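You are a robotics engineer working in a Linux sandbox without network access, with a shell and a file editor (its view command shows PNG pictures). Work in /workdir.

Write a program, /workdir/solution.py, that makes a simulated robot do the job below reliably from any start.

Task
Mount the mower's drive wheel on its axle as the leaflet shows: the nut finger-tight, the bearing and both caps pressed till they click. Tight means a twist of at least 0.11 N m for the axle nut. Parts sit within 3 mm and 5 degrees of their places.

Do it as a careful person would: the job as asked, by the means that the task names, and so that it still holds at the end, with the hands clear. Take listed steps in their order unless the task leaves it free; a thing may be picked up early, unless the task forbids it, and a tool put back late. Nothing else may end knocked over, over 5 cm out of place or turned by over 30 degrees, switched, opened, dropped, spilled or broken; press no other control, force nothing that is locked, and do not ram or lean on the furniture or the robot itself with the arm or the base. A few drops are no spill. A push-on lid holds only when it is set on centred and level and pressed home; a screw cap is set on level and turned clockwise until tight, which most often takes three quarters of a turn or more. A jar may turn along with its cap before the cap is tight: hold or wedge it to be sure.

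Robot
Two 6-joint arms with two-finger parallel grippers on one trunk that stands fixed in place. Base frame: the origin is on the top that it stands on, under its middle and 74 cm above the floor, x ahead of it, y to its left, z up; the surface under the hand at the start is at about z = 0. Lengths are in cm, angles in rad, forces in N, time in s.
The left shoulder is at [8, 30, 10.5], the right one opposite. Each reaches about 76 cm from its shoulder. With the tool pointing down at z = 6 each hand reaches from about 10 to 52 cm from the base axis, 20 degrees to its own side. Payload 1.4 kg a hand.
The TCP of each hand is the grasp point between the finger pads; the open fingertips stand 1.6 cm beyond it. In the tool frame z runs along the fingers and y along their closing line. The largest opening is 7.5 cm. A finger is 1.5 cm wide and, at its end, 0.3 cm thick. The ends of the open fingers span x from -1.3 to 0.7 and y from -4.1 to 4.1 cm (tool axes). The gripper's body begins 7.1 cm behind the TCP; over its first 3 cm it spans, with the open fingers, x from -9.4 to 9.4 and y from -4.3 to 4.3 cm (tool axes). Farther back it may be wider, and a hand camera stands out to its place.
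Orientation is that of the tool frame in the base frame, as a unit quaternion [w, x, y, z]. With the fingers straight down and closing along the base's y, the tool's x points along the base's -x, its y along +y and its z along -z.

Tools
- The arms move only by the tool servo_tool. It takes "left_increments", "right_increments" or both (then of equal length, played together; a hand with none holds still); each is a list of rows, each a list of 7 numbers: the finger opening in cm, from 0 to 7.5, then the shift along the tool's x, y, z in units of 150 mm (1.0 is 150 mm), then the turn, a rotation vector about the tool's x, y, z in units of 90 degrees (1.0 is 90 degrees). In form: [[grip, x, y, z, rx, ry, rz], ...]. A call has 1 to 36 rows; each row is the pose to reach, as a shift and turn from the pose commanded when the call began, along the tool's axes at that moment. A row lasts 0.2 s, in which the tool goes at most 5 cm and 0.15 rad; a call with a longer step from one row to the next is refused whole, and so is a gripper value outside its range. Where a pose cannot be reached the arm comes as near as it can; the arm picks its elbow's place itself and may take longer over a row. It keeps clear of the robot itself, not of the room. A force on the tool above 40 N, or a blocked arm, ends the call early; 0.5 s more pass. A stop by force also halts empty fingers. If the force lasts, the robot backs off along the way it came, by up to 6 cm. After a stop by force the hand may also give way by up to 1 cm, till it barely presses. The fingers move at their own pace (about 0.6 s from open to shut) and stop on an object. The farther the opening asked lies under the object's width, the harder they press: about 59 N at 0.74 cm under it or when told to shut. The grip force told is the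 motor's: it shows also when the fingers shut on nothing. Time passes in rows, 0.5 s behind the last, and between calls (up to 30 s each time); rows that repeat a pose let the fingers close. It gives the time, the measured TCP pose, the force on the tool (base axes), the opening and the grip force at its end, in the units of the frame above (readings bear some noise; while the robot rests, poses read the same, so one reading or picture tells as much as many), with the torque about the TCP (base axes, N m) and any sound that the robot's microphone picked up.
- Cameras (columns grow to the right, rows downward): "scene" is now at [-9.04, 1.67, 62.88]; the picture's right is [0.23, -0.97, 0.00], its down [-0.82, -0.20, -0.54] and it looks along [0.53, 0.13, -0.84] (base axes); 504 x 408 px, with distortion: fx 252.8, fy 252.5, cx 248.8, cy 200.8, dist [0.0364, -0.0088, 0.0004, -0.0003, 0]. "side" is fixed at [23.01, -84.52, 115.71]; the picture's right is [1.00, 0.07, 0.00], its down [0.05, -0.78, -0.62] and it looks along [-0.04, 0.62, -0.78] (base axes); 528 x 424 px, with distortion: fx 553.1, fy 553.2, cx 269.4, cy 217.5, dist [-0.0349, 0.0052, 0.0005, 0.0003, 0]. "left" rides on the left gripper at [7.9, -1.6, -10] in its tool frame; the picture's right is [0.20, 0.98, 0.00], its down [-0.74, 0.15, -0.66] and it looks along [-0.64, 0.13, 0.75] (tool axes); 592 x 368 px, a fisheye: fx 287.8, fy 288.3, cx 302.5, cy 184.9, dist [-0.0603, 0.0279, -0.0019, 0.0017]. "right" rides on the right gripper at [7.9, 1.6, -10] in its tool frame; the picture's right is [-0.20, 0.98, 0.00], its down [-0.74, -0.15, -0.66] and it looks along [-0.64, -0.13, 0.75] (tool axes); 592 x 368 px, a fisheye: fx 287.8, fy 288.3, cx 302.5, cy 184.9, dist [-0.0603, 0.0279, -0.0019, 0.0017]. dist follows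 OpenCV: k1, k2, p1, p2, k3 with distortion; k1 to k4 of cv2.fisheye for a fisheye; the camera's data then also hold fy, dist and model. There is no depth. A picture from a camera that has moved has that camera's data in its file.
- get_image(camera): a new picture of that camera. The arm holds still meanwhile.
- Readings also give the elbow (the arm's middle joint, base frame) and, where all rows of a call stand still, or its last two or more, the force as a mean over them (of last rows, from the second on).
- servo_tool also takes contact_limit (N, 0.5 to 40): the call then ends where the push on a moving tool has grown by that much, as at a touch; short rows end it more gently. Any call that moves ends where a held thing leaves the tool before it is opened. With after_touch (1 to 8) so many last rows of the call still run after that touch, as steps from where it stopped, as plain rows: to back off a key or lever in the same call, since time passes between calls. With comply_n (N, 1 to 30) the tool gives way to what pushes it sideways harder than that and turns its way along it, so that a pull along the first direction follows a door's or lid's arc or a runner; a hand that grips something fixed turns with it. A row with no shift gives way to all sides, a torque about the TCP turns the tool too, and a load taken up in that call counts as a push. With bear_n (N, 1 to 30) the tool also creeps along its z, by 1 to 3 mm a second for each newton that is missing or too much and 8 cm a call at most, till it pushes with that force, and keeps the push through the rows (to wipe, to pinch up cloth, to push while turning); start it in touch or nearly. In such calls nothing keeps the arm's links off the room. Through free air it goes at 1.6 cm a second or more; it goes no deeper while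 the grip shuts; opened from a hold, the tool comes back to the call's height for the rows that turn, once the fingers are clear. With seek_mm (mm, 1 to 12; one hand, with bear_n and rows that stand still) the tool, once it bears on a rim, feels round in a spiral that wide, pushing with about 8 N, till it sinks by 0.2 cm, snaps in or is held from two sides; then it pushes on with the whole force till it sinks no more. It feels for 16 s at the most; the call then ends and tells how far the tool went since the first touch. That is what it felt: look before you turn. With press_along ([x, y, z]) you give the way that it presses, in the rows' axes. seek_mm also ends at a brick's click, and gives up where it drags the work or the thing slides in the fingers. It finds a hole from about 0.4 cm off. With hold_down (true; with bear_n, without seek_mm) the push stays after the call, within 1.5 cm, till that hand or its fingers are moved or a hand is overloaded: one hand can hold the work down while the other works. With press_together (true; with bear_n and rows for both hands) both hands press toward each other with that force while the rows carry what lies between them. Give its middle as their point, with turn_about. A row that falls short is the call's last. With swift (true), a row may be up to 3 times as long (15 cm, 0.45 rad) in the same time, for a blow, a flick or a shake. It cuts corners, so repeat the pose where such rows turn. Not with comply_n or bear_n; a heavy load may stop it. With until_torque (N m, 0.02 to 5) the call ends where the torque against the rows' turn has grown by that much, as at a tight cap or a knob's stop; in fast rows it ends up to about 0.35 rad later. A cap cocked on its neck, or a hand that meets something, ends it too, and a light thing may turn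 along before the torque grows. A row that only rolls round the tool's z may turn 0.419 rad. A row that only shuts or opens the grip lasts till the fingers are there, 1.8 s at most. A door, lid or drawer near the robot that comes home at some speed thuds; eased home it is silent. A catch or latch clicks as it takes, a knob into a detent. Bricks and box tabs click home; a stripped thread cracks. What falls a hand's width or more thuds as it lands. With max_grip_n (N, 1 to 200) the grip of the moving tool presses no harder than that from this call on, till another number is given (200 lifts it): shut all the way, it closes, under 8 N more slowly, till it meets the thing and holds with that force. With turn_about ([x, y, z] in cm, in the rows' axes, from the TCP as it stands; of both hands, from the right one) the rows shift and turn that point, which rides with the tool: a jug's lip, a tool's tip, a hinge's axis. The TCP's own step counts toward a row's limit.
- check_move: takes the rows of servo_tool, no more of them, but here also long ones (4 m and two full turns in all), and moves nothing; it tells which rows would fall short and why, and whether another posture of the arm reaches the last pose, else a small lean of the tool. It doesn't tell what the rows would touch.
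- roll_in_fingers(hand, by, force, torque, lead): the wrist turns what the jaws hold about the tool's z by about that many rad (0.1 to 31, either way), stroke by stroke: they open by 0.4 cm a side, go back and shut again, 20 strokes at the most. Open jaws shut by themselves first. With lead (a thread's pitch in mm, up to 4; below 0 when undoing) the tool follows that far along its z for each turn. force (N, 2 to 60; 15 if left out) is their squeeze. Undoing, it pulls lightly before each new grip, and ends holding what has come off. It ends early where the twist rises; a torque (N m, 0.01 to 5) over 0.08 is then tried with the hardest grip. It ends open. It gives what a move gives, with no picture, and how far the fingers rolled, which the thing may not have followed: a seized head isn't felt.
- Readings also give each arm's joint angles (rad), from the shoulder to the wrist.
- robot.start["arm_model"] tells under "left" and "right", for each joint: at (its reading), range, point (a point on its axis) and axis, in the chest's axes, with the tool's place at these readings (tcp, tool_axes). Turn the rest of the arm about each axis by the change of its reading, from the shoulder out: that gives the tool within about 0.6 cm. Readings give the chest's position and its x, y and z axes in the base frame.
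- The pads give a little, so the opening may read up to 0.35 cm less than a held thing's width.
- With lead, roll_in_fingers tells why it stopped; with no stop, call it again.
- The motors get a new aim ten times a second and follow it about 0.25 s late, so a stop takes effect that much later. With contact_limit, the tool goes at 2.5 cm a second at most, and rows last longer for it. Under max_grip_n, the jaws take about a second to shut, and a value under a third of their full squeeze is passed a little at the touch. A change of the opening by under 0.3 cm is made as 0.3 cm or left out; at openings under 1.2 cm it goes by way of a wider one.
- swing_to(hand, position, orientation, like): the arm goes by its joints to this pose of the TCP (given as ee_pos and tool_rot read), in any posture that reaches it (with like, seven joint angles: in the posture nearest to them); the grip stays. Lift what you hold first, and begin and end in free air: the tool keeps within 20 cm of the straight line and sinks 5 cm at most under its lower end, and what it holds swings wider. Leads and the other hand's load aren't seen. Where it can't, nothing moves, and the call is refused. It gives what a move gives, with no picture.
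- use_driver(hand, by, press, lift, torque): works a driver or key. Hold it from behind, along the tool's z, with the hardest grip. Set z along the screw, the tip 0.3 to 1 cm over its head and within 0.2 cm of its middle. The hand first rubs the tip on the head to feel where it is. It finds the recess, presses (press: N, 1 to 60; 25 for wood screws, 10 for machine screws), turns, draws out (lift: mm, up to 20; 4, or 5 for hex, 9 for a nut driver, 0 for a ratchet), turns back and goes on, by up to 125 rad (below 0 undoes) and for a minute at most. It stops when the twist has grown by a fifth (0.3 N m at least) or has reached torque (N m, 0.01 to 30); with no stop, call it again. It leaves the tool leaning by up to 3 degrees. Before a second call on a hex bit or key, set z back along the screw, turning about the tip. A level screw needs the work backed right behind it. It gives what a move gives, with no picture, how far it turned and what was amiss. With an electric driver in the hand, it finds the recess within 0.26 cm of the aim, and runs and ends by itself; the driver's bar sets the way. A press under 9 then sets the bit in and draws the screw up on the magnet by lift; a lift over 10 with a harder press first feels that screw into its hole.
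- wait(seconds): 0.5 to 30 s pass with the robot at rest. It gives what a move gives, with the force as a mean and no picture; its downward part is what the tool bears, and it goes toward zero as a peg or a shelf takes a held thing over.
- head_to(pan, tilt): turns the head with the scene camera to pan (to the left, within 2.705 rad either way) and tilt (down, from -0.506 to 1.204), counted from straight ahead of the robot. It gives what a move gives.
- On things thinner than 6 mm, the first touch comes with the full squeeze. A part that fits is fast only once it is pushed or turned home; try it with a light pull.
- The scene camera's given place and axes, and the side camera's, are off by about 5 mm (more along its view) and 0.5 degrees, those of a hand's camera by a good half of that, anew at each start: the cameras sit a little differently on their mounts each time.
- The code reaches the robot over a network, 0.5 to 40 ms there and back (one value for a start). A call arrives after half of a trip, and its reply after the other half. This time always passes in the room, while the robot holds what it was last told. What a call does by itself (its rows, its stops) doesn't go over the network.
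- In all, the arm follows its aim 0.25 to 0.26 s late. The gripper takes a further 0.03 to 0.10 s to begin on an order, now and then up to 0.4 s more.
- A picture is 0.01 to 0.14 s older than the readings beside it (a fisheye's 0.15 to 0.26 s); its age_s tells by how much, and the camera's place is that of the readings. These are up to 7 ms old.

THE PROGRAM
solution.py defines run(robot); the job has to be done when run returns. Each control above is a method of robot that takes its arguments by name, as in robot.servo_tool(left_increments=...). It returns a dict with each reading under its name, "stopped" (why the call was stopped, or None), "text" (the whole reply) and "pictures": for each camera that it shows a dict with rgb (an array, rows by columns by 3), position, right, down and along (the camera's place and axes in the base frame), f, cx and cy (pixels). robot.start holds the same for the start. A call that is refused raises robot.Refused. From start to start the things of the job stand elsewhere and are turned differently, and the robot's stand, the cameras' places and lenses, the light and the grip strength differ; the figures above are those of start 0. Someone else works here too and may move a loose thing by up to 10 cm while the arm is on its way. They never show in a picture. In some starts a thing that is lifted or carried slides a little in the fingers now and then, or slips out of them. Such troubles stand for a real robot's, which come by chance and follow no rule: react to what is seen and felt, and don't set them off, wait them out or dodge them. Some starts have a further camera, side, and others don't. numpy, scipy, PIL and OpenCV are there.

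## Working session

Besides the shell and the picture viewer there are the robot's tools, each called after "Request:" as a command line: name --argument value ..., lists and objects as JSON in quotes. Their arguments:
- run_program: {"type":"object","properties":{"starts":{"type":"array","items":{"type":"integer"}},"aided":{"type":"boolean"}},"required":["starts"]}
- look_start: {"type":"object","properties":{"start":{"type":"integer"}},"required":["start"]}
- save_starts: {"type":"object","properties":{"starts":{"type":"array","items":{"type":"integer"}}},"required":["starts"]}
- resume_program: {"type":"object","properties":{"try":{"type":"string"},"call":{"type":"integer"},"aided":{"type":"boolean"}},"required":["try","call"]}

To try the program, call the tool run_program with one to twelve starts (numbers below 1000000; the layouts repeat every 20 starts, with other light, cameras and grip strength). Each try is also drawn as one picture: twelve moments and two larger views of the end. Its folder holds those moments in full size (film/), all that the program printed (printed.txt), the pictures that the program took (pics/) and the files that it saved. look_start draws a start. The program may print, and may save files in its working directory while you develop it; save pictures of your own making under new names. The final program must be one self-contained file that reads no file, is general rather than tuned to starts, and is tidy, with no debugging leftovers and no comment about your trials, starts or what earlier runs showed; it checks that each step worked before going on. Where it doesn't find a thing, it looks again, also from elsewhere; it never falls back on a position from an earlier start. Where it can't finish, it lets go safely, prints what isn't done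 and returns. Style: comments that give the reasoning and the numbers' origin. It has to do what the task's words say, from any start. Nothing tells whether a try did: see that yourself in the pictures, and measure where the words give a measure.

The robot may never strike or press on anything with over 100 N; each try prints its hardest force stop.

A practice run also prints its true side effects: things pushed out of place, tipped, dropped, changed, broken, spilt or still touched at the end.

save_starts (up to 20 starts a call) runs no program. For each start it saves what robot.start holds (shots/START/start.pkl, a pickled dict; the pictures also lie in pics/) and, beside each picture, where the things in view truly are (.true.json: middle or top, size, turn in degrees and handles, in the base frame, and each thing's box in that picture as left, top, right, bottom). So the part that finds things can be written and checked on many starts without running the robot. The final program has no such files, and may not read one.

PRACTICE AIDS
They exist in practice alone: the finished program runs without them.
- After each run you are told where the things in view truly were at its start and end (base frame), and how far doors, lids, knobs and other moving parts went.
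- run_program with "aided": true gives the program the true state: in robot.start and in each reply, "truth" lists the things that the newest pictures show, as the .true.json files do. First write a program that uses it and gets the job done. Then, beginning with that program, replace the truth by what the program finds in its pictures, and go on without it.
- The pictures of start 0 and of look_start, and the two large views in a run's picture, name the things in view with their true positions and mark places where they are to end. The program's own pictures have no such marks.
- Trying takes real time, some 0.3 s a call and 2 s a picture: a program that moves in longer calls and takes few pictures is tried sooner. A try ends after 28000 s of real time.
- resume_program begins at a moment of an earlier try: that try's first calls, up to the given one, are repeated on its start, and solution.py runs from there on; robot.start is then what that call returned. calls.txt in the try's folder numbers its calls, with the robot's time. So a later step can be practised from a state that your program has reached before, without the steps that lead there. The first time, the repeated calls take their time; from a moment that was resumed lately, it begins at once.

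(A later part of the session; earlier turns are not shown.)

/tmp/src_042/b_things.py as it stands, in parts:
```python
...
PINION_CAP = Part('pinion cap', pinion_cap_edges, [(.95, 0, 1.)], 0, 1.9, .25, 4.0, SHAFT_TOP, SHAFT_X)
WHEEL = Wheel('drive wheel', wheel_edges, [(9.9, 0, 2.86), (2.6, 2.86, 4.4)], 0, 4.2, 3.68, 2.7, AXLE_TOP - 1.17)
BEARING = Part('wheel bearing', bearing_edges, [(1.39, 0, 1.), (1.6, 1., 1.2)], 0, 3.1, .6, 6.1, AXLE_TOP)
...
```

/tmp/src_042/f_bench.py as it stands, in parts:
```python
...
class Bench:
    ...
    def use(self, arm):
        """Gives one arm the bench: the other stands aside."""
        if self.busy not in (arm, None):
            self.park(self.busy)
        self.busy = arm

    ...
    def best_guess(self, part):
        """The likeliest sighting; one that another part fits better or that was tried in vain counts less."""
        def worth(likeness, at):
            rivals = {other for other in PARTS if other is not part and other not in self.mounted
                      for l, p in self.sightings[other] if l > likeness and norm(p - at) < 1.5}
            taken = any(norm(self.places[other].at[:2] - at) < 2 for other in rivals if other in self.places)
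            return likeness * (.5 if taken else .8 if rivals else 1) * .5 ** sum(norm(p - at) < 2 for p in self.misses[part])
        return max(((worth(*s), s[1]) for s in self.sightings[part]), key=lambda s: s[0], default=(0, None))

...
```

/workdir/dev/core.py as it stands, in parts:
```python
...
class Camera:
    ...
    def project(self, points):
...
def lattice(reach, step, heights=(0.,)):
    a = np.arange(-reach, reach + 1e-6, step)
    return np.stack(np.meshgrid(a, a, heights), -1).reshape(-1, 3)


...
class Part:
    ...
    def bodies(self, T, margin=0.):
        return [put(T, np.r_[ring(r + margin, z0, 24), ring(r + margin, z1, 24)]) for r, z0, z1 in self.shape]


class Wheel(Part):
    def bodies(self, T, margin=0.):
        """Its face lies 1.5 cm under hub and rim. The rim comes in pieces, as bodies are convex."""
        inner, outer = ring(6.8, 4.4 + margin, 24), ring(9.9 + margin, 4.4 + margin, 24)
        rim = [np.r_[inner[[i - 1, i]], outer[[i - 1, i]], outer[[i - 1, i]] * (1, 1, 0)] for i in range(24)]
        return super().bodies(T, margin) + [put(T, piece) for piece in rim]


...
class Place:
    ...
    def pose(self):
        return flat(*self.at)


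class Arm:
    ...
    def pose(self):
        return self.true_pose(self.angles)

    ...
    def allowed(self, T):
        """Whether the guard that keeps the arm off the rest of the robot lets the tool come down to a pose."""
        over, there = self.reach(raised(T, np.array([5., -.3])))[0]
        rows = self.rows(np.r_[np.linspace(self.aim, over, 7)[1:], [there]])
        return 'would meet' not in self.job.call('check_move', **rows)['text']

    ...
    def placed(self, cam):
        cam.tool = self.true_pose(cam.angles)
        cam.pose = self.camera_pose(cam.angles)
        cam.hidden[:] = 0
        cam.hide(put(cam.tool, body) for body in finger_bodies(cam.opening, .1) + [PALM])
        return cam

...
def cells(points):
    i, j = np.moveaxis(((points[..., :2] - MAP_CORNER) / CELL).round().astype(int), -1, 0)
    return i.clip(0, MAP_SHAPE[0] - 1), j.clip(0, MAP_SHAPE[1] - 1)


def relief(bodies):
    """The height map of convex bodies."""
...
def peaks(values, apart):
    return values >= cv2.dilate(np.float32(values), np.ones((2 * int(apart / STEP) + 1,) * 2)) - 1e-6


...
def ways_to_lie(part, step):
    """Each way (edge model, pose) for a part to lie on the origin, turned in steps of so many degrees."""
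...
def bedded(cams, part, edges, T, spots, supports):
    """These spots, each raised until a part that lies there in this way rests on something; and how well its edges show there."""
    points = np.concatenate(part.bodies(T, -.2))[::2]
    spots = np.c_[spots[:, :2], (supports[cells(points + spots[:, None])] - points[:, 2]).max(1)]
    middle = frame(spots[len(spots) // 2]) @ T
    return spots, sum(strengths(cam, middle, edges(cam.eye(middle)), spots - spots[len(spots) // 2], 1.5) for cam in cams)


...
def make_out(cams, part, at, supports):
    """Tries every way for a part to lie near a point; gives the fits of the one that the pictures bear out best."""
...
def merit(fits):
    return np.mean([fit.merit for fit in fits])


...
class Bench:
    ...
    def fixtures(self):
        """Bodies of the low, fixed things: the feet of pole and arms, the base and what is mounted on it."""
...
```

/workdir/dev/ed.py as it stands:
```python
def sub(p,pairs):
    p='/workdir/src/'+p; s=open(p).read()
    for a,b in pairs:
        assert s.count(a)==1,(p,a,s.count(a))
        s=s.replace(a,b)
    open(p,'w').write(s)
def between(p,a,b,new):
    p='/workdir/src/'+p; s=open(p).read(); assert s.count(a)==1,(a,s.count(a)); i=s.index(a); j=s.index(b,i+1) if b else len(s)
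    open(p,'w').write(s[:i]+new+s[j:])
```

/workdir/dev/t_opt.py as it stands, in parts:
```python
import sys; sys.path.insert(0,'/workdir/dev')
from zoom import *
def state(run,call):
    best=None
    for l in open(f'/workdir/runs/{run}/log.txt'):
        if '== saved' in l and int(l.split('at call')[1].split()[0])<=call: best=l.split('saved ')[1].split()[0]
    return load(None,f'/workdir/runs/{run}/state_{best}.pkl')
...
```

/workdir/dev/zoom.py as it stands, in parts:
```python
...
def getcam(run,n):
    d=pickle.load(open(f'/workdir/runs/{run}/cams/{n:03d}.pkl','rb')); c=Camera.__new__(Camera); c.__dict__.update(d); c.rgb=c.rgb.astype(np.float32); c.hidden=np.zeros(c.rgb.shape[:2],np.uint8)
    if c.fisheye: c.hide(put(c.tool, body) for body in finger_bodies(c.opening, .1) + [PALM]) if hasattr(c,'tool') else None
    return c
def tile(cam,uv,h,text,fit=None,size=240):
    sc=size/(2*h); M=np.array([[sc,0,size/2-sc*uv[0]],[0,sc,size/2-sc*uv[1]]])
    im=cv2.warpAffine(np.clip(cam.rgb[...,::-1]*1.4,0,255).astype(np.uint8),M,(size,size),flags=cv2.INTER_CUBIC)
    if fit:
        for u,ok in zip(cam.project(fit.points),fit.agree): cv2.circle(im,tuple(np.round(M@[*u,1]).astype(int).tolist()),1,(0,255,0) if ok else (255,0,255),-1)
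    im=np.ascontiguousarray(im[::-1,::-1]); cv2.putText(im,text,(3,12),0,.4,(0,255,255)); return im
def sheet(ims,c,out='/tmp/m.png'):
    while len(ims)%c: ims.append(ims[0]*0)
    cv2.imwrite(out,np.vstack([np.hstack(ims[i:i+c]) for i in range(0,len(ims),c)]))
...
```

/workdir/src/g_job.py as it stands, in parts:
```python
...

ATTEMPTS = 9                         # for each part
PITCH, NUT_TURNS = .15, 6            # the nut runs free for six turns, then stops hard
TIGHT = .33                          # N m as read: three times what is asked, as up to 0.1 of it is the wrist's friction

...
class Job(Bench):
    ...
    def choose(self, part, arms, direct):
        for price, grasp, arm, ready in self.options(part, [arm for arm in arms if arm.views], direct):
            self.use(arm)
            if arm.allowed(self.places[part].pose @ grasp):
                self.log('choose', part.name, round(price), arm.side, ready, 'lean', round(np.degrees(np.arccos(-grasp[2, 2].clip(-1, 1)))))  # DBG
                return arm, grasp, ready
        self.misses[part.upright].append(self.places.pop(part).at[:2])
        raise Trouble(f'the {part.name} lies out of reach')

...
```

```bash
cd /workdir && for f in runs/*/log.txt; do grep -n "left the tool\|not gripped" $f | grep -v "   call" | while read l; do echo "$f ${l:0:150}"; done; done | head -50; ls runs/*/log.txt | wc -l
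```

```text
runs/032_start12/log.txt 351:[295 434s] TROUBLE axle nut the right arm was stopped: stopped in row 7 (right hand): the held thing left the tool; the commanded pose is now the 
runs/034_start108/log.txt 156:[118 230s] TROUBLE pinion gear the left arm was stopped: stopped in row 6 (left hand): the held thing left the tool; the commanded pose is now the
runs/034_start11/log.txt 233:[200 336s] TROUBLE drive wheel the drive wheel is not gripped: the opening is 4.72 cm
runs/034_start11/log.txt 247:[216 353s] TROUBLE drive wheel the left arm was stopped: stopped in row 7 (left hand): the held thing left the tool; the commanded pose is now the
runs/034_start11/log.txt 377:[343 533s] TROUBLE axle nut the right arm was stopped: stopped in row 22 (right hand): the held thing left the tool; the commanded pose is now the
runs/034_start14/log.txt 264:[237 401s] TROUBLE drive wheel the drive wheel is not gripped: the opening is 4.77 cm
runs/034_start15/log.txt 277:[224 358s] TROUBLE wheel bearing the right arm was stopped: stopped in row 6 (right hand): the held thing left the tool; the commanded pose is now
runs/034_start15/log.txt 357:[309 476s] TROUBLE axle nut the axle nut is not gripped: the opening is 1.91 cm
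runs/034_start16/log.txt 332:[303 503s] TROUBLE axle nut the axle nut is not gripped: the opening is 1.92 cm
runs/035_start13/log.txt 85:[124 244s] TROUBLE the right arm was stopped: stopped in row 5 (right hand): the held thing left the tool; the commanded pose is now the measured o
runs/037_start0/log.txt 451:[422 720s] TROUBLE axle nut the fallen axle nut is not gripped: the opening is 0.0 cm
runs/037_start17/log.txt 289:[252 423s] TROUBLE drive wheel the left arm was stopped: stopped in row 4 (left hand): the held thing left the tool; the commanded pose is now the
runs/037_start8/log.txt 291:[249 436s] TROUBLE drive wheel the fallen drive wheel is not gripped: the opening is 4.62 cm
runs/037_start8/log.txt 317:[275 488s] TROUBLE drive wheel the fallen drive wheel is not gripped: the opening is 4.62 cm
runs/037_start8/log.txt 343:[304 542s] TROUBLE drive wheel the fallen drive wheel is not gripped: the opening is 4.62 cm
runs/037_start8/log.txt 369:[332 596s] TROUBLE drive wheel the fallen drive wheel is not gripped: the opening is 4.62 cm
runs/037_start8/log.txt 395:[357 646s] TROUBLE drive wheel the fallen drive wheel is not gripped: the opening is 4.59 cm
runs/037_start8/log.txt 421:[384 698s] TROUBLE drive wheel the fallen drive wheel is not gripped: the opening is 4.62 cm
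runs/037_start8/log.txt 447:[409 748s] TROUBLE drive wheel the fallen drive wheel is not gripped: the opening is 4.59 cm
runs/037_start8/log.txt 473:[435 799s] TROUBLE drive wheel the fallen drive wheel is not gripped: the opening is 4.59 cm
runs/038_start3/log.txt 400:[324 543s] TROUBLE drive wheel the drive wheel is not gripped: the opening is 4.69 cm
runs/038_start4/log.txt 232:[182 296s] TROUBLE drive wheel the drive wheel is not gripped: the opening is 4.7 cm
runs/038_start5/log.txt 243:[215 374s] TROUBLE dust shield the left arm was stopped: stopped in row 7 (left hand): the held thing left the tool; the commanded pose is now the
runs/038_start5/log.txt 970:[809 1438s] TROUBLE pinion cap the left arm was stopped: stopped in row 4 (left hand): the held thing left the tool; the commanded pose is now the
runs/038_start6/log.txt 94:[63 128s] TROUBLE dust shield the right arm was stopped: stopped in row 9 (right hand): the held thing left the tool; the commanded pose is now the
runs/038_start6/log.txt 369:[286 480s] TROUBLE wheel bearing the right arm was stopped: stopped in row 6 (right hand): the held thing left the tool; the commanded pose is now
runs/038_start8/log.txt 89:[58 117s] TROUBLE dust shield the left arm was stopped: stopped in row 5 (left hand): the held thing left the tool; the commanded pose is now the m
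runs/038_start8/log.txt 532:[436 752s] TROUBLE axle nut the axle nut is not gripped: the opening is 1.85 cm
runs/040_start1/log.txt 292:[238 602s] TROUBLE pinion cap the left arm was stopped: stopped in row 5 (left hand): the held thing left the tool; the commanded pose is now the 
runs/040_start13/log.txt 276:[211 343s] TROUBLE drive wheel the left arm was stopped: stopped in row 4 (left hand): the held thing left the tool; the commanded pose is now the
runs/040_start5/log.txt 278:[247 447s] TROUBLE pinion gear the left arm was stopped: stopped in row 4 (left hand): the held thing left the tool; the commanded pose is now the
runs/042_start12/log.txt 269:[220 350s] TROUBLE drive wheel the right arm was stopped: stopped in row 8 (right hand): the held thing left the tool; the commanded pose is now t
runs/042_start15/log.txt 525:[435 672s] TROUBLE axle nut the axle nut is not gripped: the opening is 1.91 cm
runs/042_start15/log.txt 610:[555 962s] TROUBLE axle nut the fallen axle nut is not gripped: the opening is 0.0 cm
runs/042_start8/log.txt 331:[259 440s] TROUBLE drive wheel the left arm was stopped: stopped in row 8 (left hand): the held thing left the tool; the commanded pose is now the
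runs/042_start8/log.txt 366:[282 493s] TROUBLE drive wheel the left arm was stopped: stopped in row 4 (left hand): the held thing left the tool; the commanded pose is now the
134
```

```bash
cd /workdir && for f in runs/*/log.txt; do grep -n "TROUBLE.*left the tool" $f | cut -d: -f1 | while read n; do echo "== $f $(sed -n ${n}p $f | cut -c1-75)"; head -$n $f | grep "travel\|settled\|lower\|load moved" | tail -2 | cut -c1-140; tail -n +$n $f | grep -m1 "WHERE"| cut -c1-100;  tail -n +$n $f | grep -m1 "TRUTH"| cut -c1-100; done; done | head -90
```

```text
== runs/032_start12/log.txt [295 434s] TROUBLE axle nut the right arm was stopped: stopped in row 7 (ri
[294 432s]   load moved [-0.01  0.01  0.    0.05  0.04  0.21] opening 1.63
[294 432s]   travel right 70 [[16.4, -60.7, 4.9], [28.6, -15.3, 15.5], [31.3, -13.5, 12.5]]
== runs/034_start108/log.txt [118 230s] TROUBLE pinion gear the left arm was stopped: stopped in row 6 (
[117 227s]   load moved [-0.   -0.01 -0.03  0.86  0.12 -0.15] opening 2.42
[117 227s]   travel left 41 [[18.0, 5.9, 4.8], [36.7, 17.0, 15.5], [36.7, 17.0, 8.4]]
== runs/034_start11/log.txt [216 353s] TROUBLE drive wheel the left arm was stopped: stopped in row 7 (
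[213 349s]   settled 1 [ 0.01  0.04 -0.06 -0.05  0.1  -0.03] lag [  1.1   6.1  12.3 -10.5   1.9  -8.3]
[215 350s]   load moved [ 0.01  0.05 -0.05  0.09  0.19 -0.  ] opening 4.12
== runs/034_start11/log.txt [343 533s] TROUBLE axle nut the right arm was stopped: stopped in row 22 (r
[341 527s]   load moved [-0.02  0.01  0.    0.09  0.19 -0.35] opening 1.6
[342 527s]   travel right 58 [[37.6, -31.0, 5.0], [12.0, 2.9, 8.0], [12.0, 2.9, 4.4]]
== runs/034_start15/log.txt [224 358s] TROUBLE wheel bearing the right arm was stopped: stopped in row 
[222 355s]   load moved [-0.01 -0.    0.01 -0.2   0.05 -0.  ] opening 3.08
[223 355s]   travel right 54 [[47.0, -21.1, 5.2], [14.2, 3.0, 8.0], [14.9, 5.8, 4.8]]
== runs/035_start13/log.txt [124 244s] TROUBLE the right arm was stopped: stopped in row 5 (right hand)
[122 241s]   load moved [ 0.   -0.01 -0.    0.18  0.26 -0.  ] opening 3.01
[123 241s]   travel right 42 [[32.9, -28.0, 8.0], [21.9, -3.7, 8.0], [21.9, -3.7, 5.3]]
[151 283s] TRUTH wheel bearing [19.8, -3.3, 1.5] 45.0 79 [-0.7, 3.7]
== runs/037_start17/log.txt [252 423s] TROUBLE drive wheel the left arm was stopped: stopped in row 4 (
[251 420s]   load moved [-0.   -0.    0.   -0.04  0.05 -0.  ] opening 4.09
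[251 420s]   travel left 54 [[26.4, 47.7, 12.0], [21.5, 16.6, 19.0], [21.5, 16.6, 14.7]]
[272 452s] WHERE drive wheel [29.2 48.9  0. ]
[272 452s] TRUTH drive wheel [28.5, 48.9, 2.2] -80.0 0 [0.0, 4.4]
== runs/038_start5/log.txt [215 374s] TROUBLE dust shield the left arm was stopped: stopped in row 7 (
[212 370s]   settled 3 [-0.    0.04 -0.08 -0.24 -0.25 -0.13] lag [12.3 19.7 -4.  -2.3 12.3  3.7]
[214 372s]   load moved [-0.08  0.01 -0.01  0.04  0.16  0.12] opening 2.31
[227 400s] WHERE dust shield [41.8 30.3  2.7]
[227 400s] TRUTH dust shield [42.2, 30.5, 0.8] -114.0 0 [0.0, 1.6]
== runs/038_start5/log.txt [809 1438s] TROUBLE pinion cap the left arm was stopped: stopped in row 4 (
[807 1435s]   load moved [ 0.    0.   -0.01  0.02  0.62  0.02] opening 1.67
[808 1435s]   travel left 39 [[38.8, 21.0, 12.0], [41.8, 22.0, 8.0], [41.8, 22.0, 4.9]]
[821 1460s] WHERE pinion cap [39.7 18.8  9.9]
[821 1460s] TRUTH pinion cap [41.4, 40.6, 1.0] 150.0 107 [-0.5, 2.4]
== runs/038_start6/log.txt [63 128s] TROUBLE dust shield the right arm was stopped: stopped in row 9 (
[61 125s]   load moved [ 0.01  0.   -0.01  0.01  0.16 -1.67] opening 2.46
[62 125s]   travel right 52 [[42.7, -11.2, 8.0], [15.1, 8.7, 12.0], [15.1, 8.7, 4.5]]
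[73 147s] WHERE dust shield [34.4 -0.2  7.2]
[73 147s] TRUTH dust shield [36.1, -3.5, 2.3] -138.0 12 [-0.6, 5.3]
== runs/038_start6/log.txt [286 480s] TROUBLE wheel bearing the right arm was stopped: stopped in row 
[282 472s]   travel right 53 [[29.3, -30.9, 5.0], [14.2, 3.0, 8.0], [15.0, 5.9, 4.6]]
[285 478s]   load moved [-0.02 -0.    0.04 -0.19 -0.19 -0.  ] opening 3.08
[298 508s] WHERE wheel bearing [15.2  6.1  1.8]
[298 508s] TRUTH wheel bearing [13.7, 5.6, 0.6] -71.0 0 [0.0, 1.2]
== runs/038_start8/log.txt [58 117s] TROUBLE dust shield the left arm was stopped: stopped in row 5 (l
[55 114s]   settled 1 [-0.04 -0.08 -0.05 -0.02  0.05  0.04] lag [ 1.6  0.2  5.9 -5.5  0.2 -3.4]
[57 115s]   load moved [-0.1  -0.   -0.07  0.07 -0.04  0.39] opening 2.44
[71 148s] WHERE dust shield [ 35.1 -13.4   2.8]
[71 148s] TRUTH dust shield [33.6, -13.3, 0.8] 165.0 0 [0.0, 1.6]
== runs/040_start1/log.txt [238 602s] TROUBLE pinion cap the left arm was stopped: stopped in row 5 (l
[235 598s]   lower 0.60 at [ 0.03 -0.08  0.58 -0.41 -0.16 -0.12] F [-0.5, -0.4, 2.0]
[236 599s]   lower 0.20 at [ 0.05 -0.1   0.2  -0.31 -0.05 -0.18] F [-0.8, 0.3, 2.4]
[244 618s] WHERE pinion cap [13.9 51.6  1.1]
[244 618s] TRUTH pinion cap [27.3, 5.7, 0.5] 153.0 0 [0.0, 1.0]
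== runs/040_start13/log.txt [211 343s] TROUBLE drive wheel the left arm was stopped: stopped in row 4 (
[210 341s]   load moved [ 0.01  0.   -0.    0.04 -0.11 -0.  ] opening 4.12
[210 341s]   travel left 42 [[38.6, 39.4, 15.5], [32.4, 16.3, 19.0], [32.4, 16.3, 14.8]]
[223 366s] WHERE drive wheel [39.  39.6  9.1]
[223 366s] TRUTH drive wheel [38.1, 39.4, 2.2] -54.0 0 [0.0, 4.4]
== runs/040_start5/log.txt [247 447s] TROUBLE pinion gear the left arm was stopped: stopped in row 4 (
[246 445s]   load moved [-0.    0.   -0.05  0.26 -0.56 -0.12] opening 2.41
[246 445s]   travel left 51 [[9.1, 9.0, 4.8], [31.0, 15.5, 15.5], [31.0, 15.5, 8.4]]
[259 467s] WHERE pinion gear [14.1  8.3  5.5]
[259 467s] TRUTH pinion gear [10.1, 8.7, 0.7] 113.0 0 [0.0, 1.4]
== runs/042_start12/log.txt [220 350s] TROUBLE drive wheel the right arm was stopped: stopped in row 8 
[217 347s]   settled 0 [ 0.02  0.03  0.15  0.04  0.04 -0.12] lag [ 2.9  8.   7.7 -8.   3.5  1.1]
[219 348s]   load moved [ 0.01 -0.05 -0.01 -0.04  0.24 -0.  ] opening 4.06
[232 376s] WHERE drive wheel [22.   5.1  2.2]
[232 376s] TRUTH drive wheel [22.0, 4.3, 2.2] -123.0 0 [0.0, 4.4]
== runs/042_start8/log.txt [259 440s] TROUBLE drive wheel the left arm was stopped: stopped in row 8 (
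[256 436s]   settled 1 [-0.04 -0.01  0.11 -0.19  0.22 -0.12] lag [  4.   26.7  14.7 -14.1  -9.4  -5.2]
[258 438s]   load moved [-0.02  0.08  0.02  0.26  0.55  0.09] opening 4.14
[271 462s] WHERE drive wheel [33.3 27.9  3.3]
[271 462s] TRUTH drive wheel [31.5, 27.5, 3.8] 43.0 9 [-0.6, 8.3]
== runs/042_start8/log.txt [282 493s] TROUBLE drive wheel the left arm was stopped: stopped in row 4 (
[281 490s]   load moved [-0.   -0.01 -0.01  0.01  0.03  0.24] opening 4.14
[281 490s]   travel left 117 [[32.5, 27.7, 15.5], [29.8, 17.2, 19.0], [32.5, 15.7, 14.9]]
[294 514s] WHERE drive wheel [32.6 26.8  9.5]
[294 514s] TRUTH drive wheel [31.2, 27.4, 3.8] 44.0 9 [-0.6, 8.3]
```

```bash
cd /workdir && cat > /tmp/t1.py <<'E'
import sys; sys.path.insert(0,'/workdir/dev')
from t_opt import *
run='042_start17'; job=state(run,344); part=BEARING; job.places.pop(part,None)
cams=[getcam(run,n) for n in (87,88,89)]
for cam in cams:
    arm=[a for a in job.arms if a.side==cam.side][0]; arm.error=cam.error; arm.placed(cam)
supports = relief(job.fixtures() + [body for other, place in job.places.items() for body in other.bodies(place.pose)])
print(job.base.at)
ims=[]
for at in ([23.4,17.9,0],[23.8,18.3,0]):
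    fits=make_out(cams,part,np.array(at),supports)
    print(merit(fits),[ (np.round(put(f.pose,.6*UP[None])[0],1),round(np.degrees(np.arccos(f.pose[2,2]))),round(f.share,2)) for f in fits])
    ims+=[tile(c,c.project(f.pose[:3,3]),45,'',f,300) for c,f in zip(cams,fits)]
sheet(ims,3)
at=np.array([23.2,18.1,13])
spots = lattice(10, .2) + at
score = np.max([bedded(cams, part, *way, spots, supports)[1] for way in ways_to_lie(part, 30)], 0).reshape(101,101)
cv2.imwrite('/tmp/s.png',cv2.resize(np.uint8((score-score.min())/(score.max()-score.min())*255),None,fx=5,fy=5))
best = peaks(score, 2.5).ravel(); o=np.argsort(-score.ravel()[best])[:10]
print(np.c_[spots[best][o],score.ravel()[best][o]])
E
python3 /tmp/t1.py
```

```text
[21.588 16.577  0.002  0.002]
23.87589348697884 [(array([23.5, 18.3,  7.4]), 58, np.float64(0.78)), (array([23.5, 18.6,  7.2]), 57, np.float64(0.82)), (array([23.4, 18.7,  7.2]), 56, np.float64(0.79))]
23.87589348697884 [(array([23.5, 18.3,  7.4]), 58, np.float64(0.78)), (array([23.5, 18.6,  7.2]), 57, np.float64(0.82)), (array([23.4, 18.7,  7.2]), 56, np.float64(0.79))]
[[25.6   12.9   13.     1.72 ]
 [21.6   16.7   13.     1.594]
 [17.8   21.1   13.     1.444]
 [16.    18.3   13.     1.421]
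 [21.2   11.3   13.     1.367]
 [24.    21.7   13.     1.348]
 [33.2    9.9   13.     1.334]
 [27.    17.1   13.     1.22 ]
 [19.2   11.9   13.     1.203]
 [26.4   19.1   13.     1.144]]
```

View /tmp/m.png

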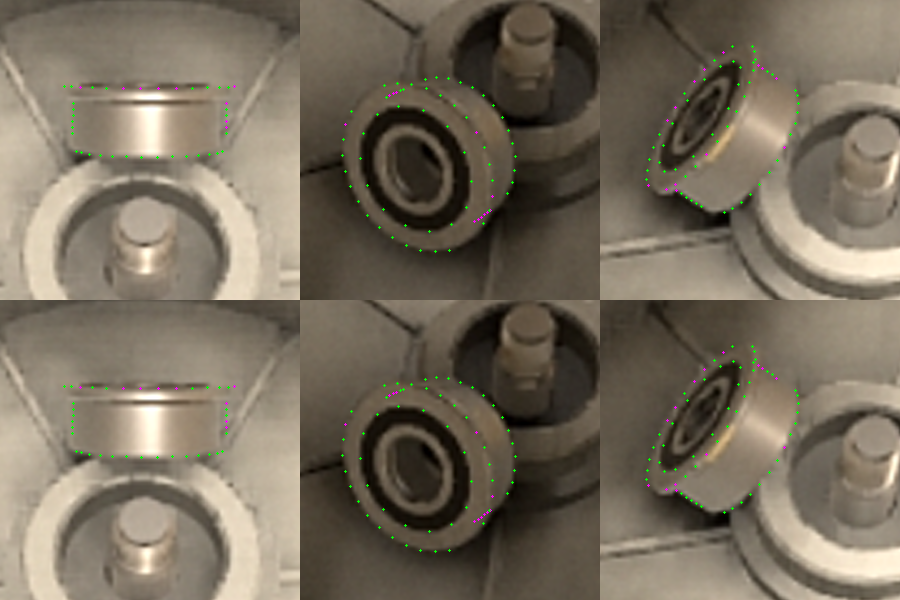

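```bash
cd /workdir && python3 - <<'E'
import sys; sys.path.insert(0,'dev')
from ed import *
sub('b_things.py',[("[(9.9, 0, 2.86), (2.6, 2.86, 4.4)]","[(9.9, 0, 2.86), (2.55, 2.86, 3.35), (2.1, 3.35, 4.4)]")])
E
python3 build.py; python3 /tmp/t1.py; grep -h "TRUTH" runs/0{37,38,40,42}*/log.txt | awk '{$1="";$2="";print}' | sort -u | grep -v "wheel \[\|shield" | awk -F'[][]' '{split($2,a,","); if (a[3]>2.6) print}'
```

```text
[21.588 16.577  0.002  0.002]
22.42618632330667 [(array([23.7, 18.6,  6.8]), 56, np.float64(0.8)), (array([23.5, 18.5,  6.9]), 55, np.float64(0.82)), (array([23.6, 18.6,  6.8]), 57, np.float64(0.69))]
22.42618632330667 [(array([23.7, 18.6,  6.8]), 56, np.float64(0.8)), (array([23.5, 18.5,  6.9]), 55, np.float64(0.82)), (array([23.6, 18.6,  6.8]), 57, np.float64(0.69))]
[[25.6   12.9   13.     1.72 ]
 [21.6   16.7   13.     1.594]
 [22.8   19.3   13.     1.548]
 [17.8   21.1   13.     1.444]
 [16.    18.3   13.     1.414]
 [21.2   11.3   13.     1.369]
 [24.    21.7   13.     1.35 ]
 [33.2    9.9   13.     1.334]
 [27.    17.1   13.     1.221]
 [26.6   19.3   13.     1.218]]
  TRUTH axle nut [16.7, 6.2, 3.6] 103.0 1 [2.9, 4.2]
  TRUTH axle nut [24.2, 13.3, 6.4] 26.0 18 [5.5, 7.3]
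  TRUTH axle nut [24.5, 13.2, 6.4] 25.0 17 [5.4, 7.4]
  TRUTH axle nut [24.5, 13.2, 6.4] 25.0 18 [5.4, 7.4]
  TRUTH axle nut [24.5, 13.2, 6.4] 25.0 19 [5.3, 7.4]
  TRUTH axle nut [25.3, 11.6, 7.5] 115.0 0 [6.9, 8.1]
  TRUTH axle nut [26.0, 12.5, 6.1] 29.0 0 [5.5, 6.7]
  TRUTH axle nut [26.5, 12.4, 6.1] 33.0 0 [5.5, 6.7]
  TRUTH axle nut [27.8, 12.3, 6.1] -35.0 0 [5.5, 6.7]
  TRUTH axle nut [27.9, 11.9, 6.3] 76.0 101 [5.2, 7.4]
  TRUTH axle nut [28.0, 11.9, 6.4] 82.0 100 [5.3, 7.5]
  TRUTH axle nut [28.0, 11.9, 6.5] -30.0 104 [5.0, 8.0]
  TRUTH axle nut [28.1, 11.8, 6.3] 79.0 101 [5.2, 7.4]
  TRUTH axle nut [28.2, 11.7, 6.4] 85.0 100 [5.3, 7.5]
  TRUTH axle nut [28.3, 11.6, 6.3] 81.0 101 [5.2, 7.4]
  TRUTH axle nut [28.3, 11.6, 6.4] 88.0 100 [5.3, 7.5]
  TRUTH axle nut [28.4, 11.5, 6.3] 83.0 101 [5.2, 7.4]
  TRUTH axle nut [28.4, 11.6, 6.3] 82.0 101 [5.2, 7.4]
  TRUTH axle nut [28.4, 11.6, 6.4] 90.0 99 [5.3, 7.5]
  TRUTH axle nut [28.5, 11.5, 6.4] 91.0 99 [5.3, 7.5]
  TRUTH axle nut [28.6, 11.4, 6.3] 85.0 101 [5.2, 7.4]
  TRUTH axle nut [28.7, 11.3, 6.3] 87.0 101 [5.2, 7.4]
  TRUTH axle nut [28.7, 11.4, 6.4] 93.0 99 [5.3, 7.5]
  TRUTH axle nut [28.8, 11.3, 6.4] 95.0 99 [5.3, 7.5]
  TRUTH axle nut [28.9, 11.2, 6.3] 90.0 101 [5.2, 7.4]
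  TRUTH axle nut [29.1, 11.1, 6.4] 99.0 99 [5.3, 7.5]
  TRUTH axle nut [34.3, 22.8, 6.1] 40.0 0 [5.5, 6.7]
  TRUTH hub cap [24.4, 14.9, 8.4] -57.0 180 [6.9, 9.8]
  TRUTH hub cap [27.5, 14.8, 8.0] -52.0 90 [4.8, 11.1]
  TRUTH hub cap [27.6, 14.1, 8.5] -101.0 2 [6.9, 10.1]
  TRUTH hub cap [32.0, 40.9, 7.8] 65.0 152 [5.1, 10.6]
  TRUTH pinion cap [31.4, 10.5, 3.1] -114.0 0 [2.6, 3.6]
  TRUTH pinion cap [37.0, 28.8, 3.1] -167.0 0 [2.6, 3.6]
  TRUTH pinion gear [26.1, 14.1, 3.3] 127.0 0 [2.6, 4.0]
  TRUTH pinion gear [31.6, 10.4, 3.0] -44.0 4 [2.2, 3.8]
  TRUTH pinion gear [32.9, 42.3, 3.5] 41.0 0 [2.8, 4.2]
  TRUTH pinion gear [32.9, 42.4, 3.5] 39.0 0 [2.8, 4.2]
  TRUTH pinion gear [33.2, 42.3, 3.5] 41.0 0 [2.8, 4.2]
  TRUTH pinion gear [34.9, 13.8, 3.3] 62.0 0 [2.6, 4.0]
  TRUTH pinion gear [35.2, 13.4, 3.3] 68.0 0 [2.6, 4.0]
  TRUTH pinion gear [37.4, 16.0, 6.8] -17.0 1 [6.1, 7.5]
  TRUTH wheel bearing [23.4, 17.9, 7.0] -121.0 56 [5.2, 8.8]
  TRUTH wheel bearing [28.0, 22.3, 6.7] -174.0 26 [5.2, 8.1]
  TRUTH wheel bearing [28.3, 21.9, 6.3] -169.0 8 [5.4, 7.2]
  TRUTH wheel bearing [32.3, 8.3, 7.5] -65.0 0 [6.9, 8.1]
  TRUTH wheel bearing [33.2, 17.3, 7.5] 175.0 0 [6.9, 8.1]
```

```bash
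cd /workdir && grep "choose" runs/0{37,38,39,40,41,42}*/log.txt | awk '{for(i=1;i<=NF;i++) if ($i=="left"||$i=="right") {p=$(i-1)}; if (p>90) print}' | cut -c6-110 | awk '{$2="";print}' | sort -k1,1 -s | uniq | head -70; grep -h "candidate" runs/0{40,42}*/log.txt | awk -F']' '{print $3}' | awk '{print int($1/2)*2}' | sort -n | uniq -c | tr '\n' ';'
```

```text
037_start0/log.txt:[243  choose drive wheel 914 left True lean 8
037_start1/log.txt:[489  choose fallen wheel bearing 96 left False lean 48
037_start1/log.txt:[513  choose fallen wheel bearing 100 left False lean 24
037_start11/log.txt:[223  choose drive wheel 931 left False lean 32
037_start11/log.txt:[305  choose wheel bearing 129 left False lean 24
037_start13/log.txt:[424  choose fallen axle nut 210 left False lean 32
037_start14/log.txt:[123  choose pinion gear 109 right False lean 48
037_start16/log.txt:[44  choose axle nut 104 left False lean 40
037_start17/log.txt:[58  choose wheel bearing 97 left False lean 40
037_start17/log.txt:[61  choose wheel bearing 102 left False lean 40
037_start3/log.txt:[149  choose fallen dust shield 168 left False lean 0
037_start3/log.txt:[203  choose fallen dust shield 166 left False lean 0
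037_start3/log.txt:[257  choose fallen dust shield 166 left False lean 0
037_start3/log.txt:[311  choose fallen dust shield 167 left False lean 0
037_start3/log.txt:[365  choose fallen dust shield 164 left False lean 0
037_start3/log.txt:[419  choose fallen dust shield 169 left False lean 0
037_start3/log.txt:[473  choose fallen dust shield 165 left False lean 0
037_start3/log.txt:[527  choose fallen dust shield 166 left False lean 0
037_start7/log.txt:[233  choose fallen pinion cap 125 left False lean 32
037_start7/log.txt:[236  choose fallen pinion cap 131 left False lean 32
037_start7/log.txt:[256  choose fallen pinion cap 120 left False lean 40
037_start7/log.txt:[259  choose fallen pinion cap 125 left False lean 40
037_start7/log.txt:[293  choose fallen pinion cap 100 right False lean 40
037_start7/log.txt:[328  choose fallen pinion cap 92 right False lean 40
037_start7/log.txt:[433  choose fallen pinion cap 93 right False lean 40
037_start7/log.txt:[439  choose fallen pinion cap 94 right False lean 40
037_start7/log.txt:[467  choose fallen pinion cap 105 left False lean 40
037_start7/log.txt:[470  choose fallen pinion cap 113 left False lean 40
037_start7/log.txt:[543  choose fallen pinion cap 100 left False lean 40
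037_start7/log.txt:[546  choose fallen pinion cap 100 left False lean 40
037_start7/log.txt:[573  choose fallen pinion cap 96 right False lean 40
037_start7/log.txt:[578  choose fallen pinion cap 97 right False lean 40
037_start7/log.txt:[668  choose fallen pinion cap 91 right False lean 40
037_start7/log.txt:[673  choose fallen pinion cap 95 right False lean 40
037_start7/log.txt:[747  choose fallen pinion cap 91 right False lean 40
037_start7/log.txt:[776  choose fallen pinion cap 93 right False lean 40
037_start7/log.txt:[782  choose fallen pinion cap 94 right False lean 40
038_start0/log.txt:[201  choose fallen pinion gear 923 left False lean 2
038_start0/log.txt:[225  choose fallen pinion gear 922 left False lean 1
038_start0/log.txt:[249  choose fallen pinion gear 923 left False lean 1
038_start0/log.txt:[273  choose fallen pinion gear 922 left False lean 1
038_start0/log.txt:[297  choose fallen pinion gear 922 left False lean 1
038_start0/log.txt:[321  choose fallen pinion gear 923 left False lean 0
038_start0/log.txt:[345  choose fallen pinion gear 923 left False lean 1
038_start0/log.txt:[369  choose fallen pinion gear 923 left False lean 1
038_start13/log.txt:[340  choose fallen axle nut 226 right False lean 32
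038_start13/log.txt:[367  choose fallen axle nut 229 right False lean 24
038_start13/log.txt:[394  choose fallen axle nut 234 right False lean 32
038_start13/log.txt:[421  choose fallen axle nut 233 right False lean 24
038_start13/log.txt:[448  choose fallen axle nut 222 right False lean 24
038_start13/log.txt:[475  choose fallen axle nut 220 right False lean 24
038_start13/log.txt:[502  choose fallen axle nut 229 right False lean 32
038_start13/log.txt:[529  choose fallen axle nut 231 right False lean 32
038_start18/log.txt:[53  choose axle nut 158 left False lean 24
038_start5/log.txt:[1006  choose fallen pinion cap 92 left False lean 40
038_start5/log.txt:[1068  choose fallen pinion cap 100 left False lean 12
038_start5/log.txt:[1096  choose fallen pinion cap 95 left False lean 24
038_start5/log.txt:[1124  choose fallen pinion cap 97 left False lean 40
038_start5/log.txt:[1148  choose fallen pinion cap 97 left False lean 40
038_start5/log.txt:[1174  choose fallen pinion cap 96 left False lean 40
038_start5/log.txt:[1198  choose fallen pinion cap 97 left False lean 40
038_start5/log.txt:[1230  choose fallen pinion cap 100 left False lean 40
038_start5/log.txt:[1408  choose fallen pinion cap 96 left False lean 24
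038_start5/log.txt:[1432  choose fallen pinion cap 98 left False lean 40
038_start5/log.txt:[364  choose pinion cap 96 right False lean 40
038_start5/log.txt:[370  choose pinion cap 465 right False lean 40
038_start5/log.txt:[458  choose fallen pinion cap 94 left False lean 40
038_start5/log.txt:[486  choose fallen pinion cap 97 left False lean 40
038_start5/log.txt:[511  choose fallen pinion cap 99 left False lean 24
038_start5/log.txt:[538  choose fallen pinion cap 98 left False lean 40
      5 -10;     34 -8;     46 -6;     41 -4;     46 -2;     79 0;     29 2;     24 4;     34 6;     27 8;      8 10;      4 12;      7 14;      3 16;      3 20;      1 22;      4 24;     10 26;     14 28;      5 30;      5 32;      6 34;      1 36;      4 40;     10 42;      7 44;      3 46;      3 50;      1 52;      3 54;      1 58;      1 62;      1 66;      2 68;      1 70;      3 84;      2 86;      2 90;      7 92;      3 94;      1 96;      1 98;
```

```bash
cd /workdir && python3 - <<'E'
import sys; sys.path.insert(0,'dev')
from ed import *
sub('f_bench.py',[('''        """The likeliest sighting; one that another part fits better or that was tried in vain counts less."""
        def worth(likeness, at):
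''','''        """The likeliest sighting; one that another part fits better or that was tried in vain counts less."""
        def worth(likeness, at):
            if part in self.dropped and self.clutter[cells(at)]:         # that was there before the part fell
                likeness *= .2
''')])
sub('g_job.py',[('''            self.use(arm)
            if arm.allowed(''','''            if price > BLOCKED and part is not part.upright:     # an upright part may itself be on the map still
                break
            self.use(arm)
            if arm.allowed('''),
("""ATTEMPTS = 9                         # for each part
""","""ATTEMPTS = 9                         # for each part
BLOCKED = 400                        # the price (see strain) of a grip that reaches 2 cm into the mapped things
""")])
E
python3 build.py; W=170 dev/lg.sh 042_start15 "saved before_dust" "saved before_pinion_gear" 135 | grep -v "travel\|settled" | cut -c1-150 | head -112
```

```text
[67 128s] == saved before_dust_shield at call 67 real 225
[67 128s] TRUTH dust shield [42.4, -3.5, 0.8] -8.0 0 [0.0, 1.6]
[68 128s] choose dust shield 17 left True lean 16
[71 135s]   fit 30 pic 26 dust shield: share 0.86 seen 0.87 [42.41 -3.31 -0.01 -0.29  0.41 82.03]
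[71 135s]   fit 31 pic 26 turned: share 0.86 seen 0.87 [42.41 -3.31 -0.01 -0.32  0.46 82.03]
[72 135s] choose dust shield 13 left True lean 16
[77 143s]   fit 32 pic 27 dust shield: share 0.80 seen 0.89 [42.4  -3.35  0.01 -0.06 -0.24 82.21]
[81 147s]   load moved [-0.05 -0.06  0.02 -0.21 -0.06  0.02] opening 2.46
[83 149s]   load moved [-0.   -0.   -0.    0.03  0.03  1.24] opening 2.46
[85 154s]   load moved [-0.01 -0.03 -0.01  0.95 -0.36  1.94] opening 2.42
[85 154s]   seat moved [ 0.02 -0.07  0.05  0.03 -0.07 -0.11] 13
[86 156s]   lower 7.94 at [ 0.1   0.14  8.15  0.24 -0.57  0.14] F [-0.5, -1.6, 1.2]
[87 158s]   lower 7.49 at [ 0.01  0.07  7.53  0.37 -0.19 -0.  ] F [0.4, 0.4, 1.4]
[88 158s]   lower 7.14 at [-0.07  0.    7.17  0.04  0.25 -0.04] F [-0.1, -0.2, 0.8]
[89 158s]   load moved [-0.01 -0.01 -0.   -0.04 -0.02  2.2 ] opening 2.42
[89 158s]   seat moved [ 0.05 -0.11 -0.02 -0.01 -0.07 -0.14] 13
[90 160s]   lower 6.84 at [-0.11 -0.06  6.74 -0.28  0.31 -0.1 ] F [-1.7, -0.8, -0.6]
[91 160s]   lower 6.59 at [-0.04 -0.11  6.6  -0.31  0.13 -0.24] F [0.8, 0.0, -1.3]
[92 161s]   lower 6.14 at [ 0.01 -0.06  6.22 -0.17 -0.04 -0.13] F [-0.7, -0.8, 0.5]
[93 163s]   lower 5.14 at [-0.   -0.02  5.27 -0.33 -0.02 -0.13] F [0.6, -1.1, 0.4]
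[94 164s]   lower 4.92 at [ 0.06 -0.03  5.11 -0.26 -0.11 -0.12] F [0.1, -1.7, -0.2]
[95 166s]   lower 3.92 at [ 0.12 -0.06  4.05 -0.36 -0.15 -0.04] F [0.2, -0.1, 1.1]
[96 166s]   lower 3.61 at [ 0.07 -0.07  3.78 -0.36 -0.15 -0.04] F [-0.3, -1.2, 0.8]
[97 168s]   lower 2.61 at [ 0.1  -0.13  2.65 -0.33  0.   -0.13] F [0.3, 1.5, 1.6]
[98 169s]   lower 2.31 at [ 0.06 -0.11  2.27 -0.25 -0.05  0.13] F [2.3, 0.4, 0.6]
[99 171s]   lower 1.01 at [ 0.14 -0.11  1.99 -0.47 -1.27  0.44] F [-0.8, 0.4, 7.6]
[100 174s]   wiggle 0.05 at [ 0.13 -0.14  1.95 -0.5  -1.31 -0.79] F [-1.8, 1.1, 8.6]
[101 175s]   lower 1.01 at [ 0.13 -0.14  1.95 -0.5  -1.31 -0.79] F [-2.3, 0.9, 8.4]
[103 183s]   wiggle 0.14 at [ 0.08 -0.18  1.98 -0.73 -1.06 -1.99] F [1.9, 0.7, 9.4]
[104 184s]   lower 1.01 at [ 0.08 -0.18  1.98 -0.7  -1.01 -1.65] F [0.4, 0.5, 9.4]
[106 191s]   wiggle 0.14 at [ 0.11 -0.19  1.99 -0.57 -1.1  -2.06] F [0.8, 1.2, 8.4]
[107 192s]   lower 1.01 at [ 0.11 -0.19  2.   -0.65 -1.11 -1.73] F [-0.7, 1.4, 8.3]
[107 192s] TROUBLE dust shield the dust shield stops 2.0 cm over its seat
[111 197s]   load moved [ 0.07  0.1   0.01  2.05 -1.89  1.73] opening 2.33
[111 197s]   seat moved [-0.05 -0.06  0.02  0.03 -0.06 -0.1 ] 16
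[112 199s]   lower 7.94 at [-0.04 -0.    7.97  0.26 -0.25 -0.09] F [-2.0, -1.7, -2.4]
[113 200s]   lower 7.49 at [ 0.23 -0.04  7.77  0.2  -0.56 -0.04] F [-0.4, 0.2, 0.2]
[114 201s]   lower 7.14 at [-0.05  0.04  7.21  0.03  0.28 -0.08] F [1.2, -0.1, -0.1]
[115 201s]   load moved [ 0.    0.01  0.01  0.18 -0.02  0.01] opening 2.33
[115 201s]   seat moved [-0.   -0.02  0.01  0.03 -0.06 -0.17] 17
[116 202s]   lower 6.84 at [-0.06  0.02  6.76  0.21  0.23 -0.22] F [1.1, 0.3, 1.3]
[117 203s]   lower 6.59 at [ 0.04  0.04  6.53 -0.    0.    0.14] F [1.2, -0.9, 1.0]
[118 204s]   lower 6.14 at [ 0.08  0.02  6.15 -0.1  -0.09  0.  ] F [-0.1, -0.9, 0.7]
[119 206s]   lower 5.14 at [-0.04  0.03  5.24 -0.1  -0.09  0.  ] F [0.8, -0.5, 1.5]
[120 207s]   lower 4.92 at [-0.07  0.02  4.96 -0.1  -0.09  0.  ] F [-0.8, -0.9, 2.0]
[121 208s]   lower 3.92 at [ 0.03  0.02  4.89 -0.16 -0.4   0.05] F [2.9, -0.2, 10.0]
[122 210s]   lower 5.82 at [-0.25  0.03  5.54 -0.22  0.12  0.14] F [-2.1, -0.5, -2.1]
[123 211s]   lower 5.57 at [-0.26  0.03  5.44 -0.1   0.34  0.1 ] F [-2.8, -0.1, -2.0]
[124 212s]   lower 5.32 at [-0.15  0.01  5.36 -0.16  0.44  0.09] F [-1.9, 0.3, -0.7]
[125 213s]   lower 4.92 at [ 0.07 -0.04  5.19 -0.2  -0.14  0.02] F [-0.1, -0.4, -0.4]
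[126 215s]   lower 3.92 at [ 0.13 -0.03  4.91 -0.12 -0.22  0.12] F [2.5, 0.1, 7.6]
[127 217s]   lower 5.82 at [ 0.23 -0.07  5.38 -0.05  0.25  0.01] F [-0.4, -0.1, -2.2]
[128 218s]   lower 5.57 at [ 0.15  0.01  5.46 -0.05  0.24  0.01] F [0.1, 0.1, -1.3]
[129 219s]   lower 5.32 at [ 0.24 -0.08  5.6  -0.13 -0.23  0.02] F [2.3, -0.6, 0.1]
[130 220s]   lower 4.92 at [ 0.06 -0.05  5.08 -0.09 -0.34 -0.06] F [3.8, 0.5, 0.5]
[131 222s]   lower 3.92 at [ 0.16 -0.03  4.93 -0.3  -1.45  0.04] F [1.8, 0.3, 6.3]
[132 224s]   lower 5.82 at [-0.18 -0.1   6.   -0.23 -0.72  0.09] F [-2.0, -1.3, -1.9]
[133 225s]   lower 5.57 at [-0.11 -0.07  5.83 -0.16 -0.41  0.05] F [-2.8, -1.3, -2.3]
[134 226s]   lower 5.32 at [-0.04 -0.06  5.61 -0.1  -0.09  0.  ] F [-0.9, 0.4, -0.3]
[135 227s]   lower 4.92 at [ 0.04 -0.07  5.01 -0.19 -0.16  0.02] F [-1.5, 0.2, 0.2]
[136 229s]   lower 3.92 at [ 0.17 -0.05  4.91 -0.29 -0.62  0.09] F [1.6, -1.2, 9.3]
[137 231s]   lower 5.82 at [ 0.14  0.07  5.46 -0.27 -0.03  0.07] F [-2.3, 0.5, -0.8]
[138 232s]   lower 5.57 at [ 0.14  0.03  5.46 -0.27 -0.03  0.07] F [-1.5, 0.4, -0.9]
[139 233s]   lower 5.32 at [ 0.15 -0.03  5.47  0.03 -0.17 -0.42] F [0.4, 0.6, -0.4]
[140 234s]   lower 4.92 at [ 0.01 -0.    4.88  0.16  0.08 -0.3 ] F [-0.7, 0.4, 0.0]
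[141 235s]   lower 3.92 at [ 0.07  0.    4.04  0.12 -0.18 -0.  ] F [1.6, 0.6, 0.8]
[142 236s]   lower 3.61 at [ 0.06  0.    3.81  0.12 -0.18 -0.  ] F [0.5, 0.6, 1.5]
[143 238s]   lower 2.61 at [ 0.09 -0.01  2.85  0.1  -0.32  0.11] F [-0.2, 0.3, -0.4]
[144 239s]   lower 2.31 at [ 0.03  0.03  2.27  0.17 -0.3  -0.15] F [0.2, -0.7, 1.3]
[145 241s]   lower 1.01 at [ 0.19 -0.02  2.18  0.05 -0.92 -0.06] F [1.5, 0.3, 9.6]
[146 244s]   wiggle 0.05 at [ 0.25 -0.11  2.15 -0.19 -1.59 -0.78] F [0.6, 1.2, 9.1]
[147 245s]   lower 1.01 at [ 0.25 -0.11  2.15 -0.19 -1.59 -0.78] F [1.0, 1.4, 9.3]
[149 252s]   wiggle 0.14 at [ 0.24 -0.06  2.14 -0.2  -1.07 -1.94] F [-1.1, 0.7, 9.3]
[150 253s]   lower 1.01 at [ 0.24 -0.06  2.15 -0.19 -1.06 -1.84] F [-0.6, 1.1, 9.5]
[152 261s]   wiggle 0.14 at [ 0.26 -0.04  2.12 -0.   -1.41 -1.39] F [0.5, 0.3, 9.7]
[153 262s]   lower 1.01 at [ 0.26 -0.04  2.12 -0.   -1.41 -1.39] F [0.0, 0.4, 10.2]
[153 262s] TROUBLE dust shield the dust shield stops 2.1 cm over its seat
[158 270s]   load moved [-0.02  0.01 -0.3   0.35  0.98 -2.11] opening 2.31
[159 272s]   lower 1.30 at [-0.05 -0.03  1.31 -0.04  0.27 -0.34] F [0.2, -0.8, 0.6]
[160 273s]   lower 0.60 at [ 0.04 -0.12  0.87 -0.17 -0.05  0.04] F [1.3, 0.1, 0.7]
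[161 275s]   lower -0.30 at [ 0.01 -0.09  0.04 -0.32 -0.01  0.04] F [0.3, -1.4, 3.0]
[163 279s] TRUTH dust shield [15.1, 3.0, 0.8] -110.0 0 [0.0, 1.6]
[164 279s] choose dust shield 7 left True lean 0
[166 282s]   fit 44 pic 35 dust shield: share 0.93 seen 0.88 [ 14.96   3.07   0.01  -0.41  -0.02 -20.26]
[166 282s]   fit 45 pic 35 turned: share 0.93 seen 0.88 [ 14.96   3.07   0.01  -0.5   -0.05 -20.23]
[167 282s] choose dust shield 7 left True lean 0
[171 288s]   fit 46 pic 36 dust shield: share 0.93 seen 0.87 [ 15.     3.07  -0.09  -0.34  -0.07 -20.22]
[174 292s]   load moved [ 0.1  -0.03 -0.06 -0.15  0.11  0.26] opening 2.46
[176 294s]   load moved [0.01 0.01 0.   0.09 0.05 0.56] opening 2.46
[178 299s]   load moved [-0.01 -0.01 -0.01  0.02  0.01 -0.52] opening 2.46
[178 299s]   seat moved [ 0.04  0.    0.02  0.01 -0.01 -0.03] 4
[179 300s]   lower 7.94 at [ 0.06 -0.06  8.06  0.26  0.33 -0.26] F [1.5, -0.2, 0.8]
[180 301s]   lower 7.49 at [ 0.01 -0.01  7.39  0.28  0.49 -0.1 ] F [2.2, -1.6, 1.1]
[181 302s]   lower 7.14 at [-0.01  0.05  6.95 -0.15 -0.27  0.04] F [3.0, -1.5, 0.6]
[182 302s]   load moved [-0.01 -0.01  0.01  0.07 -0.18  0.23] opening 2.46
[182 302s]   seat moved [ 0.17 -0.   -0.07 -0.06  0.03 -0.14] 5
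[183 303s]   lower 6.84 at [-0.05  0.    6.95 -0.06 -0.28  0.21] F [-0.1, -0.5, -0.4]
[184 304s]   lower 6.59 at [ 0.03 -0.01  6.74 -0.24 -0.42  0.27] F [-0.1, -0.6, 1.0]
[185 306s]   lower 6.14 at [ 0.03 -0.05  6.39 -0.12 -0.19  0.12] F [0.4, 0.0, 0.8]
[186 307s]   lower 5.14 at [-0.03  0.    5.35 -0.13 -0.19  0.12] F [0.0, 0.2, 1.1]
[187 308s]   lower 4.92 at [-0.03  0.01  5.18 -0.1  -0.03  0.12] F [-0.1, 0.0, 2.0]
[188 310s]   lower 3.92 at [-0.03 -0.05  4.87 -0.19 -0.66  0.11] F [2.0, -1.2, 8.8]
[189 312s]   lower 5.82 at [-0.23  0.05  5.61 -0.01  0.03  0.12] F [-2.4, 1.4, -2.2]
[190 313s]   lower 5.57 at [-0.18  0.08  5.53  0.03  0.35  0.13] F [-2.6, 0.5, -1.9]
[191 314s]   lower 5.32 at [ 0.04 -0.    5.42 -0.08  0.11 -0.29] F [-1.1, 1.0, 0.3]
[192 315s]   lower 4.92 at [ 0.12 -0.09  5.23 -0.12 -0.2  -0.46] F [0.0, -0.4, 0.6]
[193 316s]   lower 3.92 at [ 0.16 -0.09  4.89 -0.12 -0.2  -0.46] F [2.7, -1.4, 7.9]
[194 318s]   lower 5.82 at [ 0.09  0.    5.35  0.12  0.41 -0.44] F [0.6, 0.9, -2.0]
[195 319s]   lower 5.57 at [ 0.1  -0.01  5.48  0.01  0.19 -0.19] F [1.1, 0.0, -2.3]
[196 320s]   lower 5.32 at [ 0.11 -0.01  5.48 -0.01  0.03 -0.2 ] F [0.7, -0.3, -0.5]
[197 322s]   lower 4.92 at [ 0.11 -0.05  5.25 -0.12 -0.19 -0.04] F [2.7, -0.3, 0.3]
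[198 324s]   lower 3.92 at [ 0.23 -0.11  4.57 -0.34 -1.2   0.26] F [-2.2, 0.4, 0.1]
```

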